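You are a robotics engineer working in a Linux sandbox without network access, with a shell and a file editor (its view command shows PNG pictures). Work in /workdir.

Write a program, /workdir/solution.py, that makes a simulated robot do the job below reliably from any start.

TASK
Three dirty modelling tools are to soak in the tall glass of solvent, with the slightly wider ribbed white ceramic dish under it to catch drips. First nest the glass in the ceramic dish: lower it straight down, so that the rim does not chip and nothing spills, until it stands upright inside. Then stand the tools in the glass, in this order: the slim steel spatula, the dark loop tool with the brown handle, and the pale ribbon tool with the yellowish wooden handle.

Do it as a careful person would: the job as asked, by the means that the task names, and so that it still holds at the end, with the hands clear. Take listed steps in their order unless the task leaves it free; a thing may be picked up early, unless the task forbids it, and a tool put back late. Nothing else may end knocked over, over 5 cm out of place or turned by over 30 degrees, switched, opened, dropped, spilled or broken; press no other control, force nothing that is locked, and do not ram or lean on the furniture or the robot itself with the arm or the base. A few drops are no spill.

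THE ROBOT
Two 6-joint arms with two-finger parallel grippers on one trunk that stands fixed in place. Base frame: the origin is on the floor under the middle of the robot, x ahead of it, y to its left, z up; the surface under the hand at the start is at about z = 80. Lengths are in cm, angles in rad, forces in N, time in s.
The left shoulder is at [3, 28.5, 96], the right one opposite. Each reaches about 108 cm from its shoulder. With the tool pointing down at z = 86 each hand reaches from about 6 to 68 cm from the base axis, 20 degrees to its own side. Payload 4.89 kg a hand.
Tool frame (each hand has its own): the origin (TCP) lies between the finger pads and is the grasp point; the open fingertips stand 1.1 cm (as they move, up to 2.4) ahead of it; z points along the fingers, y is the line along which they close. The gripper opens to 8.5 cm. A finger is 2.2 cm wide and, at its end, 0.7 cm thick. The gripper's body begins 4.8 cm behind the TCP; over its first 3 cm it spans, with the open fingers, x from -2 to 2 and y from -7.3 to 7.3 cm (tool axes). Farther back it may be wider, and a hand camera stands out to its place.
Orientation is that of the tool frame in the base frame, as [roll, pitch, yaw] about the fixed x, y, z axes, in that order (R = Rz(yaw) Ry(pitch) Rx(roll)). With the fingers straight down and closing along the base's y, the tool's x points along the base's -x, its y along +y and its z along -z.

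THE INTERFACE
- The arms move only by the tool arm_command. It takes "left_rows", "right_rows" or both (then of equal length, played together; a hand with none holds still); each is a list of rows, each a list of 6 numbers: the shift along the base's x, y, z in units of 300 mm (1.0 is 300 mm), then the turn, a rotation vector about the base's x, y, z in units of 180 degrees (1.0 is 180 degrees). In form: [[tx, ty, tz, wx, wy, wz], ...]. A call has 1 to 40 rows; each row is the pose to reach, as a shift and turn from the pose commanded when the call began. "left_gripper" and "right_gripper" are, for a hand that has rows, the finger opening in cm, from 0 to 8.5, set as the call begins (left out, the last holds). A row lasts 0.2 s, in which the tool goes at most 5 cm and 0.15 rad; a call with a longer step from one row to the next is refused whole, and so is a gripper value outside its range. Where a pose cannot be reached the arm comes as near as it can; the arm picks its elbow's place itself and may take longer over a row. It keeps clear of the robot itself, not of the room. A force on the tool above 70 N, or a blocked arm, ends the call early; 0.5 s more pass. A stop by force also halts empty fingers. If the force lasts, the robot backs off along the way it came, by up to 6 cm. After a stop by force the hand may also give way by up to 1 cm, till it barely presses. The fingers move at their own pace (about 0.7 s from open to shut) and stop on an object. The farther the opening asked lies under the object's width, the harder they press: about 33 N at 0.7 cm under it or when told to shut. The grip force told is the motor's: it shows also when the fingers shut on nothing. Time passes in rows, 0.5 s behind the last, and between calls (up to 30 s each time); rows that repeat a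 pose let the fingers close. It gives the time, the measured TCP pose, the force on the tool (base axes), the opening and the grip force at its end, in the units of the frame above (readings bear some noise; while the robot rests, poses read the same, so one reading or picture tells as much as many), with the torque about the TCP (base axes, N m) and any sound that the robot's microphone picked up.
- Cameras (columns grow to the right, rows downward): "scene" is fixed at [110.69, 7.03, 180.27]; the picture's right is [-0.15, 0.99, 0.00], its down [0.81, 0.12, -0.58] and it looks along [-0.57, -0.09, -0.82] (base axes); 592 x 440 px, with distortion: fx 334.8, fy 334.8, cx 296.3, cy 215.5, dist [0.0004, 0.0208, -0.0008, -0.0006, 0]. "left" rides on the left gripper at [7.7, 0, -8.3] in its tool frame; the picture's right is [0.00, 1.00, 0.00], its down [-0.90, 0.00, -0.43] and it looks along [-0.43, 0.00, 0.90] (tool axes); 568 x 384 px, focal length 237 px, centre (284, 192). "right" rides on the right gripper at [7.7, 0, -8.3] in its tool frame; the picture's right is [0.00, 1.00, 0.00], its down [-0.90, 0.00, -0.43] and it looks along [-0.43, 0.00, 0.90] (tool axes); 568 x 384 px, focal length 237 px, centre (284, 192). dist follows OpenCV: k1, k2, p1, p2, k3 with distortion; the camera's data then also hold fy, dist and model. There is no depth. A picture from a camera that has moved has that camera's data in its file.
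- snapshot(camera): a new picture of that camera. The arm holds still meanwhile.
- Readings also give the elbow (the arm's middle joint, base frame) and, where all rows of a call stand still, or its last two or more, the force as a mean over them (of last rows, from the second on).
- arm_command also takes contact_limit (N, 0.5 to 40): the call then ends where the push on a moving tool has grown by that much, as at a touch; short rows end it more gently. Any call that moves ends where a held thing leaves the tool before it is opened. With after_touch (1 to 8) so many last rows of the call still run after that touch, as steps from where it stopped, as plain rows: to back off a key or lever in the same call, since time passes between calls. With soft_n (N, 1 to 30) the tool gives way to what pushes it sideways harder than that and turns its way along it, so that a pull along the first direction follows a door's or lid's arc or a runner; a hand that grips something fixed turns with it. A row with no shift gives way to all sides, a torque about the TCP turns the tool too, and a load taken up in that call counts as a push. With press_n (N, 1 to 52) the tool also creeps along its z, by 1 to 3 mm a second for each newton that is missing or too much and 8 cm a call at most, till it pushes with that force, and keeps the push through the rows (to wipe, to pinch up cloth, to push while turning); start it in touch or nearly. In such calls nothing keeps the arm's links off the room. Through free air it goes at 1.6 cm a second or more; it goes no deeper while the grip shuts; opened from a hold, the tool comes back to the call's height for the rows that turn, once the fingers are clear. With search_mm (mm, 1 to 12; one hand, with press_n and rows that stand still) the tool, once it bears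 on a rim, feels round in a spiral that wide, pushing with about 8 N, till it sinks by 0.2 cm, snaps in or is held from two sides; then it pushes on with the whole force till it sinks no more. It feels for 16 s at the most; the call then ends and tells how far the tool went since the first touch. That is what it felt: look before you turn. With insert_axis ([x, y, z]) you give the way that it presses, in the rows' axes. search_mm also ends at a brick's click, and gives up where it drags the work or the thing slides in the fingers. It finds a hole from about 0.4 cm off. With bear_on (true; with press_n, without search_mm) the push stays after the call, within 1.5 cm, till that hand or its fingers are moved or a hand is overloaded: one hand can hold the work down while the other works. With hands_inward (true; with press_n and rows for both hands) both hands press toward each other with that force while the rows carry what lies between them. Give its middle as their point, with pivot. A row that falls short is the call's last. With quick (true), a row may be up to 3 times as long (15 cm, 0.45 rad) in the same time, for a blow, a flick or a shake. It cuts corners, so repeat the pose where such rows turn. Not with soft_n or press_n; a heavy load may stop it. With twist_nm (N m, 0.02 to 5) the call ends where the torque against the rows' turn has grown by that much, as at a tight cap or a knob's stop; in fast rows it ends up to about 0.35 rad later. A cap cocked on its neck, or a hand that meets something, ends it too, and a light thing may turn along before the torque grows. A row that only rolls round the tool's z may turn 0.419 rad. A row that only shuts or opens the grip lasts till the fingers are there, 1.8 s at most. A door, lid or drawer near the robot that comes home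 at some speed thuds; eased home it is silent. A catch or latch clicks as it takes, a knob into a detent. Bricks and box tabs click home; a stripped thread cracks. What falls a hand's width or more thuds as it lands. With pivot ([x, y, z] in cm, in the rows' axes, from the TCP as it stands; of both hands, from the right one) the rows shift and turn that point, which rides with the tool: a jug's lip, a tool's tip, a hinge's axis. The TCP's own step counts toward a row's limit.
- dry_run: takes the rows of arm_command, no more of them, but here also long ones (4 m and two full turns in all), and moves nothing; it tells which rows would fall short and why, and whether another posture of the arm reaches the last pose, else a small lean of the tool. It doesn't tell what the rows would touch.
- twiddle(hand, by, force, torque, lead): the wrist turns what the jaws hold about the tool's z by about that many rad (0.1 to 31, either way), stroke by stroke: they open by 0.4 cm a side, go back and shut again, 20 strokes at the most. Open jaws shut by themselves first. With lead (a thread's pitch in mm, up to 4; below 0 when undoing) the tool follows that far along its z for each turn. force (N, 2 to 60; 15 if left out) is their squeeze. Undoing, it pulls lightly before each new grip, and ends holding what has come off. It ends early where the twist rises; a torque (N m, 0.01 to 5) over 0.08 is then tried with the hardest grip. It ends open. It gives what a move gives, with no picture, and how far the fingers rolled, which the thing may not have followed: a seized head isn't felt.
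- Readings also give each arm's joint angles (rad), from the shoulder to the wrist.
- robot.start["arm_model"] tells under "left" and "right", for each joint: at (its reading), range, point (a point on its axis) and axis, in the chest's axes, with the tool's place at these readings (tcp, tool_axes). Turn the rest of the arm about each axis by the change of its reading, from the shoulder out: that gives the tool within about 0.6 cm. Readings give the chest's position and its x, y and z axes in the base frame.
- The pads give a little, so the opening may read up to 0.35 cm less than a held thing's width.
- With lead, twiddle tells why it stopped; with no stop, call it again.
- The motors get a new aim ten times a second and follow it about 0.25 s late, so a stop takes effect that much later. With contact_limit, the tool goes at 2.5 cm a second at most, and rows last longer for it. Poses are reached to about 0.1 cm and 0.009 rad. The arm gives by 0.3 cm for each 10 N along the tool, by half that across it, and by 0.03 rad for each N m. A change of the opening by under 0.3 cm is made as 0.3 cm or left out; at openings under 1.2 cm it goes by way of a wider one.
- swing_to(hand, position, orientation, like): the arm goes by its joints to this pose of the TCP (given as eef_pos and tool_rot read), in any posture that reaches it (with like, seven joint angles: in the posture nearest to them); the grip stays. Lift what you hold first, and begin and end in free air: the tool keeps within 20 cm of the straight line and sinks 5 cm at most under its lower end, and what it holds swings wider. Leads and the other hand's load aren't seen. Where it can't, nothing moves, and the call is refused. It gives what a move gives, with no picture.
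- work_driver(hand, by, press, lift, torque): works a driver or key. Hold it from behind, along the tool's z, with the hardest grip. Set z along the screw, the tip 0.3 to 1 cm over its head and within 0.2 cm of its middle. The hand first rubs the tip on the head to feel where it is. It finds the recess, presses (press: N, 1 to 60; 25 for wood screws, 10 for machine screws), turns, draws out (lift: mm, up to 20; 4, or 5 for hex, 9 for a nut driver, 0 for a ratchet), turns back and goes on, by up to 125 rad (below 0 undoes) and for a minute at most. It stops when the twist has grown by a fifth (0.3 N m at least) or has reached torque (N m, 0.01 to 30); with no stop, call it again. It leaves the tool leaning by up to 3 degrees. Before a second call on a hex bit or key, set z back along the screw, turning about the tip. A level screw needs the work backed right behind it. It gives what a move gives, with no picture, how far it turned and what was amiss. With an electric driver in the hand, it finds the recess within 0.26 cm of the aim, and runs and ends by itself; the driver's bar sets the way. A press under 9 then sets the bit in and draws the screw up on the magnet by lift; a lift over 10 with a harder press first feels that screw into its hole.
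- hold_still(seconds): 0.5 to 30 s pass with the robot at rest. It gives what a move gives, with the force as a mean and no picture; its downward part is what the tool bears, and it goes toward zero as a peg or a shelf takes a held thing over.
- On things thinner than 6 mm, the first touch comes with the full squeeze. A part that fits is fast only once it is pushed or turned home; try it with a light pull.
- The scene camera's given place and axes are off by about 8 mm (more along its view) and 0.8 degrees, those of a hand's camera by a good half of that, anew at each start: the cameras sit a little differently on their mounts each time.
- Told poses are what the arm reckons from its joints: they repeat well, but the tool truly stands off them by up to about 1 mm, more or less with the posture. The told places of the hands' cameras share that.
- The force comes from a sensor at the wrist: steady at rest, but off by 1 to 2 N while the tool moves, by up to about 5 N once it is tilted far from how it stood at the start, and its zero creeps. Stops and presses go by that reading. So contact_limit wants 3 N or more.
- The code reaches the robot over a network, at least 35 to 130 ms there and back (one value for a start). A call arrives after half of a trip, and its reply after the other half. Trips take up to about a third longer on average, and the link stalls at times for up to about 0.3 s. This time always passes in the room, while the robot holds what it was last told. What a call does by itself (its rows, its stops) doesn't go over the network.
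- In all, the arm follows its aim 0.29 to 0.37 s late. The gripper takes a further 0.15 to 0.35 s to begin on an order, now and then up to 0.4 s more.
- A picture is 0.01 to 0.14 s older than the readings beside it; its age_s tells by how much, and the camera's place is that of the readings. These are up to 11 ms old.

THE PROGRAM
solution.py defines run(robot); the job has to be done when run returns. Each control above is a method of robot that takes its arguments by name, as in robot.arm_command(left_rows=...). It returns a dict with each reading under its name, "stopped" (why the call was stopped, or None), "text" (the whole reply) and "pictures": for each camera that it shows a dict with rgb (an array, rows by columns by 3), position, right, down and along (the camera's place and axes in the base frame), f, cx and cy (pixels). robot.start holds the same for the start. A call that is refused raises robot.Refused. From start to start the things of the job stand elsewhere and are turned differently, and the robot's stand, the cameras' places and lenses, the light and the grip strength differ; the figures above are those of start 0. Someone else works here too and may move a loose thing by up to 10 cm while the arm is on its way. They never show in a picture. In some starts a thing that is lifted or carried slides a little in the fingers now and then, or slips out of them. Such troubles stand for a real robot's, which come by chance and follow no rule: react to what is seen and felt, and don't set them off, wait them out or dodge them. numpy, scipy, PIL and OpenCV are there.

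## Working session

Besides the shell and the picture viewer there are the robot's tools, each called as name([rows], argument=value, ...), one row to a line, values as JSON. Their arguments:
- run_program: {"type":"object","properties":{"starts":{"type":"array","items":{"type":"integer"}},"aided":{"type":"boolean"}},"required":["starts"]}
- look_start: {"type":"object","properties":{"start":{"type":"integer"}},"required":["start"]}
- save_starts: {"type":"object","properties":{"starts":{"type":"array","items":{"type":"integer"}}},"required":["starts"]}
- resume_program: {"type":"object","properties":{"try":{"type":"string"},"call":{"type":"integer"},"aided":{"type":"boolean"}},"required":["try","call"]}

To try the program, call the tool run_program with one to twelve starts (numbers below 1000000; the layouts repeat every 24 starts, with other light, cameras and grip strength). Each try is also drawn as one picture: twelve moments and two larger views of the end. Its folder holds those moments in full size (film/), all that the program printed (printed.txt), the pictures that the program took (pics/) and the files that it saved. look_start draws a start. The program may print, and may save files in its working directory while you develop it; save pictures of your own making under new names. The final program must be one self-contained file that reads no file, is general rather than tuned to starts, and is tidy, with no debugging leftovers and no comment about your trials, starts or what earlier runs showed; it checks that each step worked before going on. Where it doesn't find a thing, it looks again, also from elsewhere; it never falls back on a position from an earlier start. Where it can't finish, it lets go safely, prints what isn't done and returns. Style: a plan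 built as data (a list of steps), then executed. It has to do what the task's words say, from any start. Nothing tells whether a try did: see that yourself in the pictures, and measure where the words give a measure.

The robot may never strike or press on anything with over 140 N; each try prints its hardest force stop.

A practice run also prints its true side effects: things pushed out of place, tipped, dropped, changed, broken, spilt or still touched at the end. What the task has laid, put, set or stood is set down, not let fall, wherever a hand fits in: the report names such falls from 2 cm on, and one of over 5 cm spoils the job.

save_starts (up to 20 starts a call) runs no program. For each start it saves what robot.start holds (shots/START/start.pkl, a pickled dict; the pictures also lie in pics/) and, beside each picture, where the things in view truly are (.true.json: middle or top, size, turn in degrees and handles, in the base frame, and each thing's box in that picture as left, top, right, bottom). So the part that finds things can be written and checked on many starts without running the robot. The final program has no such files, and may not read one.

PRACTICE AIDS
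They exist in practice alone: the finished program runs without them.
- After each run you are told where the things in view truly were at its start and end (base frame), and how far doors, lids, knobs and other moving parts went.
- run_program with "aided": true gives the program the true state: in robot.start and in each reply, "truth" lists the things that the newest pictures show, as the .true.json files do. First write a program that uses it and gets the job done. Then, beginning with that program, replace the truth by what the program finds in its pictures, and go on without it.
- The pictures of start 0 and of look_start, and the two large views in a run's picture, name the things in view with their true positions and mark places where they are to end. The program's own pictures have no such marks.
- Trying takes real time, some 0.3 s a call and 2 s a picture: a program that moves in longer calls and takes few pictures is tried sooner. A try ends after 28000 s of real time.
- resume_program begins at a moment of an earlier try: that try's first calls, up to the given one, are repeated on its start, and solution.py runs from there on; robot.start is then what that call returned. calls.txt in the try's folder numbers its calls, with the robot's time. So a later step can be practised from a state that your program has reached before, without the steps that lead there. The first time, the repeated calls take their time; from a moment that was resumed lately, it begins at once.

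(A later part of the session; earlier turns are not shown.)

```bash
cd /workdir && cat src/c_cam.py src/d_ring.py; cat devwrap.py; cat mk.sh; cat t26.py; cat t29.py
```

```text
# ---------------------------------------------------------------- the hand cameras

CAMERA_AT = np.array([7.7, 0.0, -8.3])       # in the tool frame
CAMERA_AXES = unit([[0, 1, 0], [-0.9026, 0, -0.4305], [-0.4305, 0, 0.9026]]).T
BENCH_COLOUR = np.array([150.0, 105.0, 55.0])


class Camera:
    """What the survey learns of a hand's camera: how it sits (turn, then shift) and its colour cast."""

    def __init__(self):
        self.mount = np.zeros(6)
        self.cast = np.ones(3)


class Picture:
    """A hand camera's picture, with a mask (free) of where the robot is not in the way."""

    def __init__(self, camera, data, robot_balls):
        self.camera, self.mount = camera, camera.mount
        self.rgb = np.uint8(data["rgb"])[..., :3]
        self.told_axes = np.column_stack([data["right"], data["down"], data["along"]])
        self.told_position = np.array(data["position"], float)
        self.f, self.centre = data["f"], np.array([data["cx"], data["cy"]]) - 0.5
        self.grey = self.rgb @ np.float32([0.3, 0.5, 0.2])
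        self.robot_balls = robot_balls
        self.free = self.clear_of(robot_balls, 0.3 if self.mount.any() else 0.9)

    @property
    def axes(self):
        return self.told_axes @ turn(self.mount[:3])

    @property
    def position(self):
        return self.told_position + self.told_axes @ self.mount[3:]

    def tones(self):
        """Lightness (as a logarithm), redness and yellowness of each pixel."""
        red, green, blue = np.moveaxis(self.rgb / self.camera.cast, -1, 0)
        total = red + green + blue + 15
        return np.float32(np.stack([np.log(total), (red - green) / total, (green - blue) / total], axis=-1))

    def rays(self, pixels):
        local = (np.asarray(pixels, float) - self.centre) / self.f
        return unit(np.concatenate([local, np.ones_like(local[..., :1])], axis=-1)) @ self.axes.T

    def project(self, points):
        local = (points - self.position) @ self.axes
        return self.centre + self.f * local[..., :2] / np.maximum(local[..., 2:], 1e-3)

    def on_level(self, pixels, z):
        """Where the pixels' rays meet the height z."""
        rays = self.rays(pixels)
        reach = (z - self.position[2]) / np.minimum(rays[..., 2], -1e-3)
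        return self.position + rays * reach[..., None]

    def clear_of(self, balls, margin):
        """A mask of the pixels that show none of these balls."""
        height, width = self.grey.shape
        rays = self.rays(np.stack(np.meshgrid(np.arange(0.5, width, 2), np.arange(0.5, height, 2)), axis=-1))
        offsets, radii = balls[:, :3] - self.position, balls[:, 3] + margin
        gaps = np.linalg.norm(offsets, axis=1)
        ahead = offsets @ self.axes[:, 2] > radii
        hit = rays.astype(np.float32) @ offsets[ahead].T.astype(np.float32) > np.sqrt(gaps[ahead] ** 2 - radii[ahead] ** 2)
        return cv2.resize((~hit.any(axis=-1)).astype(np.uint8), (width, height), interpolation=cv2.INTER_NEAREST)

    def sample(self, image, points):
        """The image's values at these places in the room, and where the picture does show them."""
        pixels = self.project(points).reshape(-1, 2)
        rows = np.resize(pixels, (len(pixels) // 1024 + 1, 1024, 2)).astype(np.float32)
        values = cv2.remap(image, rows, None, cv2.INTER_LINEAR, borderMode=cv2.BORDER_REPLICATE)
        seen = cv2.remap(self.free, rows, None, cv2.INTER_NEAREST)
        shape = points.shape[:-1]
        return (values.reshape(-1, *image.shape[2:])[:len(pixels)].reshape(shape + image.shape[2:]),
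                seen.ravel()[:len(pixels)].reshape(shape) > 0)


def crossing(a, pixels_a, b, pixels_b):
    """Where the rays of two pictures pass each other, and by how many pixels they miss."""
    u, v, base = a.rays(pixels_a), b.rays(pixels_b), b.position - a.position
    normal = np.cross(u, v)
    square = np.sum(normal ** 2, axis=1) + 1e-9
    s, t = (np.sum(np.cross(base, ray) * normal, axis=1) / square for ray in (v, u))
    points = (a.position + s[:, None] * u + b.position + t[:, None] * v) / 2
    return points, a.f * (normal @ base) / np.sqrt(square) / np.maximum((s + t) / 2, 1.0)


def calibrate(pictures, cameras):
    """Refine both cameras' mounts so that rays to the same marks meet, and the table is flat."""
    sift = cv2.SIFT_create(1500, contrastThreshold=0.012, enable_precise_upscale=True)
    marks = [sift.detectAndCompute(np.uint8(255 * (p.grey / 255) ** 0.7), cv2.erode(p.free, np.ones((9, 9))))
             for p in pictures]
    pairs = []
    for (a, (keys_a, traits_a)), (b, (keys_b, traits_b)) in itertools.combinations(zip(pictures, marks), 2):
        if not 6 < np.linalg.norm(a.position - b.position) < 50 or min(len(keys_a), len(keys_b)) < 20:
            continue
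        matches = [m for m, n in cv2.BFMatcher().knnMatch(traits_a, traits_b, k=2) if m.distance < 0.75 * n.distance]
        if len(matches) < 15:
            continue
        in_a = np.array([keys_a[m.queryIdx].pt for m in matches])
        in_b = np.array([keys_b[m.trainIdx].pt for m in matches])
        points, miss = crossing(a, in_a, b, in_b)
        good = (np.abs(miss) < 9) & (points[:, 2] > TABLE_Z - 4) & (points[:, 2] < TABLE_Z + 32)
        pairs.append((a, in_a[good], b, in_b[good]))
    if sum(len(pair[1]) for pair in pairs) < 200:
        raise Failed("the survey pictures share too few marks to calibrate the cameras")

    def errors(x, on_table):
        for camera, values in zip(cameras, x.reshape(2, 6)):
            camera.mount[:] = values * np.repeat([0.01, 0.5], 3)
        points, miss = (np.concatenate(part) for part in zip(*(crossing(*pair) for pair in pairs)))
        return np.r_[miss, 1.5 * (points[on_table, 2] - TABLE_Z), 0.5 * x], points

    x, on_table = np.zeros(12), []
    for tolerance in (2.0, 0.6, 0.4):
        x = optimize.least_squares(lambda v: errors(v, on_table)[0], x, loss="cauchy", f_scale=tolerance,
                                   max_nfev=15).x
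        on_table = np.abs(errors(x, on_table)[1][:, 2] - TABLE_Z) < 0.7
    for picture in pictures:
        picture.free = picture.clear_of(picture.robot_balls, 0.3)


def balance_colours(pictures, cameras):
    """Take each camera's colour cast from how it shows the bare table in front of the robot."""
    table = level_grid((25, -40), (50, 40), 1.0, TABLE_Z)
    for camera in cameras:
        samples = [p.sample(p.rgb, table) for p in pictures if p.camera is camera]
        colours = np.float32(np.vstack([values[seen] for values, seen in samples]))
        cast = np.median(colours / (colours.sum(axis=1, keepdims=True) + 1), axis=0) / BENCH_COLOUR
        camera.cast = cast / cast.mean()


# ---------------------------------------------------------------- finding the glass and the dish

@dataclass(frozen=True)
class Vessel:
    """A round vessel, known by its rim: a dark (-1) or bright (+1) line in one colour channel."""
    name: str
    height: float
    radius: float
    rim_radius: float
    rim_flank: float
    channel: int
    polarity: int
    backdrop: float       # the rim shows only against ground that is lighter (or darker) than this
    floor: float


GLASS = Vessel("glass", 14.9, 3.2, 3.11, 0.32, 0, -1, 35, 1.3)
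DISH = Vessel("dish", 4.6, 4.5, 4.28, 0.45, 2, 1, 240, 0.8)
GLASS_BORE = 2.85
RIM_SEEN = 0.5
SPOKES = np.array([heading(a) for a in np.linspace(0, 2 * np.pi, 48, endpoint=False)])


def rim_strength(inside, on, outside):
    return np.tanh(np.clip(on - np.maximum(inside, outside), -0.05, None) / 0.2)


def rim_image(picture, vessel):
    return vessel.polarity * np.log(np.float32(picture.rgb[..., vessel.channel]) + 15)


def rim_score(picture, vessel, centres):
    """How well the picture shows a rim round each centre (0 to 1), and how much of it is in view."""
    points = np.asarray(centres)[..., None, :] + vessel.rim_radius * SPOKES
    flanks = vessel.rim_flank * unit(np.cross(np.cross(UP, SPOKES), points - picture.position))
    values, seen = picture.sample(rim_image(picture, vessel), np.array([points - flanks, points, points + flanks]))
    seen = seen.all(axis=0) & (np.maximum(values[0], values[2]) < vessel.polarity * np.log(vessel.backdrop + 15))
    strength = rim_strength(*values) * seen
    return strength.sum(axis=-1) / np.maximum(seen.sum(axis=-1), len(SPOKES) / 2), seen.mean(axis=-1)


def rim_map(picture, vessel, grid, cell):
    """rim_score for a whole level grid at once."""
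    values, seen = picture.sample(rim_image(picture, vessel), grid)
    values[~seen] = np.nan
    total, count = np.zeros((2, *values.shape), np.float32)
    for spoke in SPOKES[::2]:
        strength = rim_strength(*(
            cv2.warpAffine(values, np.float32([[1, 0, -r * spoke[1] / cell], [0, 1, -r * spoke[0] / cell]]),
                           values.shape[::-1], borderValue=np.nan)
            for r in vessel.rim_radius + vessel.rim_flank * np.array([-1, 0, 1])))
        total += np.nan_to_num(strength)
        count += np.isfinite(strength)
    return total / np.maximum(count, 20)


def fit_rim(pictures, vessel, near, free_height=False):
    """The rim's centre that suits these pictures best, and its score."""
    def score(centres):
        marks = np.array([rim_score(p, vessel, centres) for p in pictures])
        return (marks[:, 0] * marks[:, 1]).sum(axis=0) / np.maximum(marks[:, 1].sum(axis=0), 0.5)

    centre = climb(score, near, (0.15, 0.15, 0.25 * free_height))
    return centre, float(score(centre))


def find_rim(pictures, vessel, z, near=(38.0, -8.0), reach=(26.0, 52.0)):
    """The centre of the vessel's rim at height z, or None if these pictures do not show it."""
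    cell, margin = 0.15, np.add(reach, vessel.radius + 1)
    grid = level_grid(near[:2] - margin, near[:2] + margin, cell, z)
    maps = np.array([rim_map(p, vessel, grid, cell) for p in pictures])
    ranked = np.sort([cv2.dilate(m, np.ones((3, 3))) for m in maps], axis=0)
    votes = cv2.GaussianBlur(ranked[-3:].mean(axis=0), (0, 0), 1.0)
    peak = np.unravel_index(np.argmax(votes), votes.shape)
    showing = [p for p, m in zip(pictures, maps) if cv2.dilate(m, np.ones((5, 5)))[peak] > 0.7 * RIM_SEEN]
    if not showing:
        return None
    centres, scores = zip(*(fit_rim([picture], vessel, grid[peak]) for picture in showing))
    return np.average(centres, axis=0, weights=scores) if np.mean(scores) > RIM_SEEN else None




# ======== development wrapper (not part of the final program)
import pickle, time, traceback, builtins
np.set_printoptions(precision=2, suppress=True, linewidth=200)
_out = open('log.txt', 'w'); _log = []; _state = dict(job=None, stack=[], truth={}, t0=time.time())
def note(*a):
    j = _state['job']; _out.write('%5.0f %4.0f ' % (j.body.now['t'] if j else 0, time.time() - _state['t0']) + ' '.join(map(str, a)) + '\n'); _out.flush()
def print(*a):
    builtins.print(*a); note('PRINT', *a)
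def _fmt(v):
    if isinstance(v, Rod): return 'Rod(%s butt %s tip %s %.2f)' % (v.tool.name[:6], v.butt, v.tip, v.score)
    if isinstance(v, (Tool, Vessel)): return v.name
    if isinstance(v, Insertion): return 'Ins(az %d tilt %d least %.2f)' % (np.degrees(np.arctan2(v.R[1, 0], v.R[0, 0])), np.degrees(np.arccos(-v.R[2, 2])), v.least)
    if isinstance(v, Grasp): return 'Grasp(%s %.1f lean %d twist %d)' % (v.hand, v.grip, round(np.degrees(v.lean)), round(np.degrees(v.twist))) + _fmt(v.rod)
    if isinstance(v, GlassPlan): return 'GP(%s %.1f az %d %d)' % (v.hand, v.height, *[np.degrees(np.arctan2(R[1, 0], R[0, 0])) for R in (v.pick, v.place)])
    if isinstance(v, dict): return _fmt(list(v.values()))
    if isinstance(v, (tuple, list)): return '(' + ', '.join(_fmt(x) for x in v) + ')'
    if isinstance(v, float): return '%.2f' % v
    if isinstance(v, np.ndarray) and v.size > 6: return '[..]'
    return str(v)
def _trace(owner, name, show=True):
    f = owner[name] if isinstance(owner, dict) else getattr(owner, name)
    def g(*a, **k):
        _state['stack'].append(name)
        try:
            r = f(*a, **k)
            if show and not (name == 'fit_rod' and {"merit", "examine", "standing_in", "in_fingers", "aim"} & set(_state['stack'])): note(' ' * len(_state['stack']), name, [x.name for x in a if isinstance(x, (Tool, Vessel))] or '', '->', _fmt(r), show(a) if callable(show) else '')
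            return r
        finally: _state['stack'].pop()
    owner.__setitem__(name, g) if isinstance(owner, dict) else setattr(owner, name, g)
def _tr(name):
    t = _state['truth'].get(name); return 'TRUE %s yaw %s tilt %s z %s' % (t['centre'], t['yaw'], t['tilt'], t['foot_top_z']) if t else ''
_trace(Job, 'plan_glass')
for _n in ('plan_grasp', 'plan_insertion', 'fit_rod', 'lying_candidates'): _trace(globals(), _n, _n != 'lying_candidates' and (_n != 'fit_rod' or (lambda a: '')))
for _n in ('survey_pictures', 'find_tool', 'pick_up', 'insert', 'take_glass', 'carry_glass', 'locate', 'check_nested', 'look_into_glass', 'merit', 'carry_tool', 'lay_down'):
    if hasattr(Job, _n): _trace(Job, _n, _n in ('pick_up', 'insert', 'carry_tool', 'lay_down'))
_trace(Job, "aim"); _trace(Job, 'examine', lambda a: ('guess', _fmt(a[1]), _tr(a[1].tool.name)))
_trace(globals(), 'plan_laying')
_trace(globals(), 'fit_rim', lambda a: [np.round(rim_score(p, a[1], a[2]), 2) for p in a[0]] if len(a) > 3 else ''); _trace(Job, 'glass_slide'); _trace(globals(), 'in_fingers')
_trace(Job, 'sight', lambda a: (a[0].room.rims[a[1]], _tr('tall glass' if a[1] is GLASS else 'spirit dish')))
_trace(Job, 'stands', lambda a: _tr(a[1].name)); _trace(globals(), 'standing_in')
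_trace(Body, 'feel', lambda a: (a[0].pose(a[1])[0] - a[2], a[0].now[a[1] + '_ft_force'], a[0].opening(a[1])))
_trace(Body, 'grip')
_command = Body.command
def _cmd(self, hand, rows, **o):
    r = _command(self, hand, rows, **o); _state['calls'] = _state.get('calls', 0) + 1
    if r and 'as was asked' not in r: note('STOP call', _state['calls'], hand, r, self.pose(hand)[0], self.opening(hand), self.now.get('sound'))
    return r
Body.command = _cmd
_init = Job.__init__
def _new(self, robot):
    _init(self, robot); _state['job'] = self; snap = robot.snapshot
    class R:
        def snapshot(_, camera):
            x = snap(camera=camera); _state['calls'] = _state.get('calls', 0) + 1
            d = dict(x['pictures'][camera]); d['rgb'] = cv2.imencode('.png', np.asarray(d['rgb']))[1]
            tag = 'survey' if 'survey_pictures' in _state['stack'] and self.room.bench is None else '/'.join(_state['stack'])
            _log.append(dict(tag=tag, cam=camera, pic=d, now={k: v for k, v in self.body.now.items() if k not in ('pictures', 'arm_model', 'text', 'truth')}, truth=x.get('truth')))
            if tag != 'survey': note('    pic', len(_log) - 1, 'call', _state['calls'], camera, tag, self.body.pose(camera)[0])
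            for t in x.get('truth') or []:
                o = _state['truth'].get(t['name'])
                if o and not t['name'].startswith(('clay cr', 'clay pe', 'clay co')) and np.linalg.norm(np.subtract(o['centre'], t['centre'])) > .25: note('      MOVED', t['name'], t['centre'], t.get('yaw'), t.get('tilt'), t.get('foot_top_z'))
                _state['truth'][t['name']] = t
            return x
    self.robot = R()
Job.__init__ = _new
_run = run
def run(robot):
    try: _run(robot)
    except Exception: note(traceback.format_exc()); raise
    finally:
        j = _state['job']; pickle.dump(_log, open('log.pkl', 'wb'))
        pickle.dump({h: c.mount for h, c in j.cameras.items()}, open('mounts.pkl', 'wb'))
        if j.room.bench: pickle.dump({k: (np.float16(v) if k == 'free' else v) for k, v in j.room.bench.__dict__.items()}, open('bench.pkl', 'wb'))
cat src/*.py devwrap.py > solution.py
from t25 import *
BY={}
for r in ('runs/016_start19','runs/016_start4','runs/016_start11','runs/016_start14','runs/015_start0','runs/015_start1'): BY[round(truth0(r)['steel spatula']['centre'][1]+13.8)]=r
def layout(s):
    T=truth0('start%d'%s); return jobfor(BY[round(T['steel spatula']['centre'][1]+13.8)]),T
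if __name__=='__main__':
  print(BY)
  for s in range(int(sys.argv[1]),24,2):
    job,T=layout(s); room=job.room; g,d=T['tall glass']['centre'],T['spirit dish']['centre']
    room.rims[GLASS]=np.array([*g[:2],94.9]); room.rims[DISH]=np.array([*d[:2],84.6]); t=time.time()
    print(s,g[:2],d[:2],end=' ')
    try:
        plan,v1,v2=job.plan_glass(); h,w=plan.hand,other(plan.hand); arm=job.body.arms[h]
        print(h,plan.height,[int(np.degrees(np.arctan2(R[1,0],R[0,0]))) for R in (plan.pick,plan.place)],'%.0fs'%(time.time()-t),end=' ')
        room.route(w,v1,hand_balls(8.5,2)); setq(job,w,v1); print('w1',end=' ')
        room.route(h,arm.solve(*plan.clear_of(room.rims[GLASS],plan.pick))[0][0],hand_balls(8.5,2)); setq(job,h,arm.solve(*plan.at(room.rims[GLASS],plan.pick))[0][0]); print('h',end=' ')
        room.route(w,v2,hand_balls(8.5,2)); setq(job,w,v2); print('w2',end=' ')
        room.rims[GLASS]=np.array([*d[:2],95.7]); setq(job,h,arm.solve(*plan.clear_of(room.rims[DISH],plan.place,.8))[0][0])
        room.route(h,job.parked[h],hand_balls(8.5,2)); print('park','%.0fs'%(time.time()-t))
    except Failed as e: print('FAILED',e)
from t26 import *
for s in (range(int(sys.argv[1]),24,2) if len(sys.argv)==2 else map(int,sys.argv[1:])):
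    job,T=layout(s); room=job.room; d=T['spirit dish']['centre']; run='start%d'%s
    room.rims[GLASS]=np.array([*d[:2],95.7]); room.rims[DISH]=np.array([*d[:2],84.6]); print(s,d[:2],end=' ')
    def go(hand,goal,load=None,low=False):
        oh=hand_balls(job.body.opening(hand),2.0)
        if load is not None: oh=np.vstack([oh,padded(load.balls(),2.2)])
        try: room.route(hand,goal,oh,load.middle if low else None)
        except Failed: print('NOWAY',hand,end=' '); raise
        setq(job,hand,goal); print('.',end='')
    job.go=go; job.look=lambda h:None; job.sight=lambda *a:True
    for name,tool in TOOLS.items():
        for h in HANDS: setq(job,h,job.parked[h],8.5)
        rod=Rod(tool,*true_rod(run,name))
        try:
            g=plan_grasp(room,rod,job.parked,[]); h=g.hand; arm=job.body.arms[h]; print('|',h[0],g.grip,int(np.degrees(g.lean)+.5),end=' ')
            held=g.held(*g.pose); setq(job,h,arm.solve(*g.lift(*g.pose)[-1])[0][0],0.6)
            job.carry_tool(h,held)
            if travel(job.body.joints(other(h)),job.parked[other(h)])<1: print('NOWATCH',end=' ')
            plan=plan_insertion(room,h,held); print('%.1f'%plan.least,end=' ')
            r=held.carried(*plan.pose(0)); room.standing[tool]=replace(r,butt=r.butt-room.rims[GLASS])
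            setq(job,h,job.body.joints(h),1.3); job.go(h,job.parked[h]); job.go(other(h),job.parked[other(h)])
        except Failed as e: print('FAILED',e,end=' ')
    print(flush=True)
```

```bash
cd /workdir && ls runs | tail -12; sed -n 1,90p runs/031_start28/log.txt | cut -c1-230; grep -h "glass_slide" runs/0[23]*/log.txt | awk '{print $NF}' | tr '\n' ' '
```

```text
030_start39
030_start40
030_start51
030_start60
031_start26
031_start28
031_start38
031_start40
031_start42
031_start44
031_start45
031_start46
   79  147   fit_rim ['glass'] -> ([ 24.75 -22.24  94.9 ], 1.00) 
   79  147   fit_rim ['glass'] -> ([ 24.75 -22.26  94.9 ], 0.99) 
   79  147   fit_rim ['glass'] -> ([ 24.73 -22.33  94.9 ], 0.62) 
   79  164   fit_rim ['dish'] -> ([23.04  5.13 84.6 ], 0.69) 
   79  164   fit_rim ['dish'] -> ([23.11  5.26 84.6 ], 0.82) 
   79  164   fit_rim ['dish'] -> ([23.08  5.02 84.6 ], 0.62) 
   79  164   fit_rim ['dish'] -> ([23.19  5.08 84.6 ], 0.90) 
   79  165   fit_rim ['dish'] -> ([23.21  5.06 84.6 ], 0.81) 
   79  165   fit_rim ['dish'] -> ([23.15  5.21 84.6 ], 0.85) 
   79  165   fit_rim ['dish'] -> ([23.17  5.11 84.6 ], 0.90) 
   79  165   fit_rim ['dish'] -> ([23.06  5.11 84.6 ], 0.89) 
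  113  237     pic 30 call 65 left locate [ 19.62   8.71 103.69]
  113  237     fit_rim ['dish'] -> ([23.34  4.96 84.6 ], 0.86) 
  113  237    sight ['dish'] -> True (array([23.34,  4.96, 84.6 ]), 'TRUE [23.2, 5.1, 82.3] yaw -6.0 tilt 0 z [80.0, 84.6]')
  120  244     pic 31 call 68 right locate [ 27.92 -33.47 110.91]
  120  244     fit_rim ['glass'] -> ([ 24.76 -22.33  94.9 ], 1.00) 
  120  244    sight ['glass'] -> True (array([ 24.76, -22.33,  94.9 ]), 'TRUE [24.8, -22.3, 87.5] yaw -38.0 tilt 0 z [80.0, 95.0]')
  120  246   plan_glass  -> (GP(right 7.0 az 165 165), [ 0.86 -0.07  2.02  2.47  1.28  1.4 ], [-0.07 -0.93  2.34  1.47  0.99  0.42]) 
  134  258     pic 32 call 72 left take_glass [ 25.58 -11.8  108.76]
  134  258     fit_rim ['glass'] -> ([ 24.77 -22.34  94.9 ], 0.99) 
  134  258    sight ['glass'] -> True (array([ 24.77, -22.34,  94.9 ]), 'TRUE [24.8, -22.3, 87.5] yaw -38.0 tilt 0 z [80.0, 95.0]')
  136  260    feel  -> False (array([-0.  ,  0.08,  0.  ]), [2.7, -1.4, 2.7], 8.53)
  136  260     pic 33 call 74 left take_glass [ 25.57 -11.81 108.76]
  136  260     fit_rim ['glass'] -> ([ 24.78 -22.34  94.9 ], 0.99) 
  136  260    sight ['glass'] -> True (array([ 24.78, -22.34,  94.9 ]), 'TRUE [24.8, -22.3, 87.5] yaw -38.0 tilt 0 z [80.0, 95.0]')
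  139  263    feel  -> False (array([0.01, 0.03, 0.05]), [2.4, -1.2, 2.7], 8.53)
  139  263     pic 34 call 76 left take_glass [ 25.57 -11.81 108.76]
  139  263     fit_rim ['glass'] -> ([ 24.66 -22.29  94.9 ], 0.59) 
  139  263    sight ['glass'] -> True (array([ 24.66, -22.29,  94.9 ]), 'TRUE [24.8, -22.3, 87.5] yaw -38.0 tilt 0 z [80.0, 95.0]')
  142  267    grip  -> 6.08 
  145  271     pic 35 call 79 left carry_glass [ 23.66  16.3  108.17]
  145  271     fit_rim ['dish'] -> ([23.18  5.06 84.6 ], 0.85) 
  145  271    sight ['dish'] -> True (array([23.18,  5.06, 84.6 ]), 'TRUE [23.2, 5.1, 82.3] yaw -6.0 tilt 0 z [80.0, 84.6]')
  149  279     pic 36 call 81 left carry_glass [ 23.63  16.35 108.06]
  149  279       MOVED tall glass [24.0, -4.3, 87.6] -42.0 2 [80.0, 95.2]
  149  279     fit_rim ['dish'] -> ([23.18  5.05 84.6 ], 0.87) 
  149  279    sight ['dish'] -> True (array([23.18,  5.05, 84.6 ]), 'TRUE [23.2, 5.1, 82.3] yaw -6.0 tilt 0 z [80.0, 84.6]')
  149  279     pic 37 call 82 right carry_glass/glass_slide [23.73 -4.21 88.19]
  149  279     fit_rim ['glass'] -> ([23.51 -4.06 96.19], 0.06) 
  149  279     fit_rim ['glass'] -> ([23.47 -4.06 95.94], 0.04) 
  149  279     fit_rim ['glass'] -> ([23.54 -4.23 95.69], -0.01) 
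  149  279     fit_rim ['glass'] -> ([23.96 -3.74 95.44], 0.20) 
  149  279     fit_rim ['glass'] -> ([24.07 -4.15 95.19], 0.37) 
  149  279     fit_rim ['glass'] -> ([24.03 -4.29 94.94], 0.66) 
  149  279     fit_rim ['glass'] -> ([23.92 -4.32 94.69], 0.47) 
  149  279    glass_slide  -> 1.15 
  154  293     pic 38 call 84 left carry_glass [ 23.63  16.35 108.06]
  154  293       MOVED tall glass [23.4, 4.8, 92.0] -42.0 2 [84.4, 99.7]
  154  293       MOVED spirit dish [23.3, 11.9, 82.3] -2.0 0 [80.0, 84.6]
  154  293     fit_rim ['dish'] -> ([23.28 11.88 84.6 ], 0.84) 
  154  293    sight ['dish'] -> True (array([23.28, 11.88, 84.6 ]), 'TRUE [23.3, 11.9, 82.3] yaw -2.0 tilt 0 z [80.0, 84.6]')
  162  303   feel  -> True (array([ 0.02, -0.04,  3.18]), [2.5, -1.0, -1.1], 6.13)
  164  306   grip  -> 8.53 
  167  309 PRINT Trying to nest the glass in the dish: the dish has been moved.
  175  318     pic 39 call 91 left locate [ 14.15  11.88 102.18]
  175  318       MOVED tall glass [24.1, 2.3, 87.5] -42.0 0 [80.0, 95.0]
  175  318     fit_rim ['dish'] -> ([23.53 11.81 84.6 ], 0.83) 
  175  318    sight ['dish'] -> True (array([23.53, 11.81, 84.6 ]), 'TRUE [23.3, 11.9, 82.3] yaw -2.0 tilt 0 z [80.0, 84.6]')
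  180  323     pic 40 call 93 left locate [ 13.68   8.49 110.86]
  180  323     fit_rim ['glass'] -> ([24.11  2.32 94.9 ], 0.99) 
  180  323    sight ['glass'] -> True (array([24.11,  2.32, 94.9 ]), 'TRUE [24.1, 2.3, 87.5] yaw -42.0 tilt 0 z [80.0, 95.0]')
  180  333   plan_glass  -> (GP(left 7.0 az -150 -150), [ 0.99 -0.49  2.27  2.36  1.68  0.17], [ 1.14 -0.3   2.23  2.51  1.68 -1.72]) 
  196  348     pic 41 call 97 right take_glass [ 18.87  -2.89 110.68]
  196  348     fit_rim ['glass'] -> ([24.1   2.31 94.9 ], 0.88) 
  196  348    sight ['glass'] -> True (array([24.1 ,  2.31, 94.9 ]), 'TRUE [24.1, 2.3, 87.5] yaw -42.0 tilt 0 z [80.0, 95.0]')
  198  350    feel  -> False (array([0.03, 0.05, 0.04]), [2.4, -0.4, -0.5], 8.53)
  198  350     pic 42 call 99 right take_glass [ 18.86  -2.88 110.68]
  198  351     fit_rim ['glass'] -> ([24.09  2.33 94.9 ], 0.84) 
  198  351    sight ['glass'] -> True (array([24.09,  2.33, 94.9 ]), 'TRUE [24.1, 2.3, 87.5] yaw -42.0 tilt 0 z [80.0, 95.0]')
  201  354    feel  -> False (array([-0.  , -0.04,  0.02]), [2.5, -0.6, -0.1], 8.53)
  201  354     pic 43 call 101 right take_glass [ 18.86  -2.88 110.68]
  201  354     fit_rim ['glass'] -> ([24.07  2.27 94.9 ], 0.23) 
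  201  354    sight ['glass'] -> False (array([24.09,  2.33, 94.9 ]), 'TRUE [24.1, 2.3, 87.5] yaw -42.0 tilt 0 z [80.0, 95.0]')
  204  358     pic 44 call 103 right take_glass [ 15.33   2.28 112.01]
  204  358     fit_rim ['glass'] -> ([24.07  2.27 94.9 ], 0.31) 
  204  358    sight ['glass'] -> False (array([24.09,  2.33, 94.9 ]), 'TRUE [24.1, 2.3, 87.5] yaw -42.0 tilt 0 z [80.0, 95.0]')
  209  365     pic 45 call 105 right take_glass [ 16.82  -1.83 112.29]
  209  365     fit_rim ['glass'] -> ([24.06  2.25 94.9 ], 0.49) 
  209  365    sight ['glass'] -> True (array([24.09,  2.33, 94.9 ]), 'TRUE [24.1, 2.3, 87.5] yaw -42.0 tilt 0 z [80.0, 95.0]')
  212  369    grip  -> 6.13 
  222  384     pic 46 call 109 right carry_glass [ 15.25   3.97 108.09]
  222  384     fit_rim ['dish'] -> ([23.09 12.02 84.6 ], 0.89) 
  222  384    sight ['dish'] -> True (array([23.09, 12.02, 84.6 ]), 'TRUE [23.3, 11.9, 82.3] yaw -2.0 tilt 0 z [80.0, 84.6]')
  223  387     pic 47 call 111 right carry_glass [ 15.26   3.97 108.1 ]
  223  387       MOVED tall glass [24.1, 2.7, 88.7] -41.0 0 [81.1, 96.2]
  223  387     fit_rim ['dish'] -> ([23.1  12.03 84.6 ], 0.93) 
  223  387    sight ['dish'] -> True (array([23.1 , 12.03, 84.6 ]), 'TRUE [23.3, 11.9, 82.3] yaw -2.0 tilt 0 z [80.0, 84.6]')
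  223  388     pic 48 call 112 left carry_glass/glass_slide [24.06  2.73 88.17]
  223  388     fit_rim ['glass'] -> ([24.17  2.64 96.17], 0.57) 
  223  388     fit_rim ['glass'] -> ([23.78  2.94 95.92], 0.48) 
88.21] 1.15 88.25] -0.10 88.22] -0.10 ] -0.10 ] -0.10 ] -0.10 88.23] -0.10 88.13] -0.10 88.23] -0.10 88.24] -0.10 88.15] -0.10 88.17] -0.10 88.25] -0.10 88.16] -0.10 88.23] -0.10 88.19] 1.15 88.17] -0.10 88.22] -0.10 88.19] -0.10 88.18] -0.10 88.15] -0.10 88.16] -0.10 88.26] -0.10 
```

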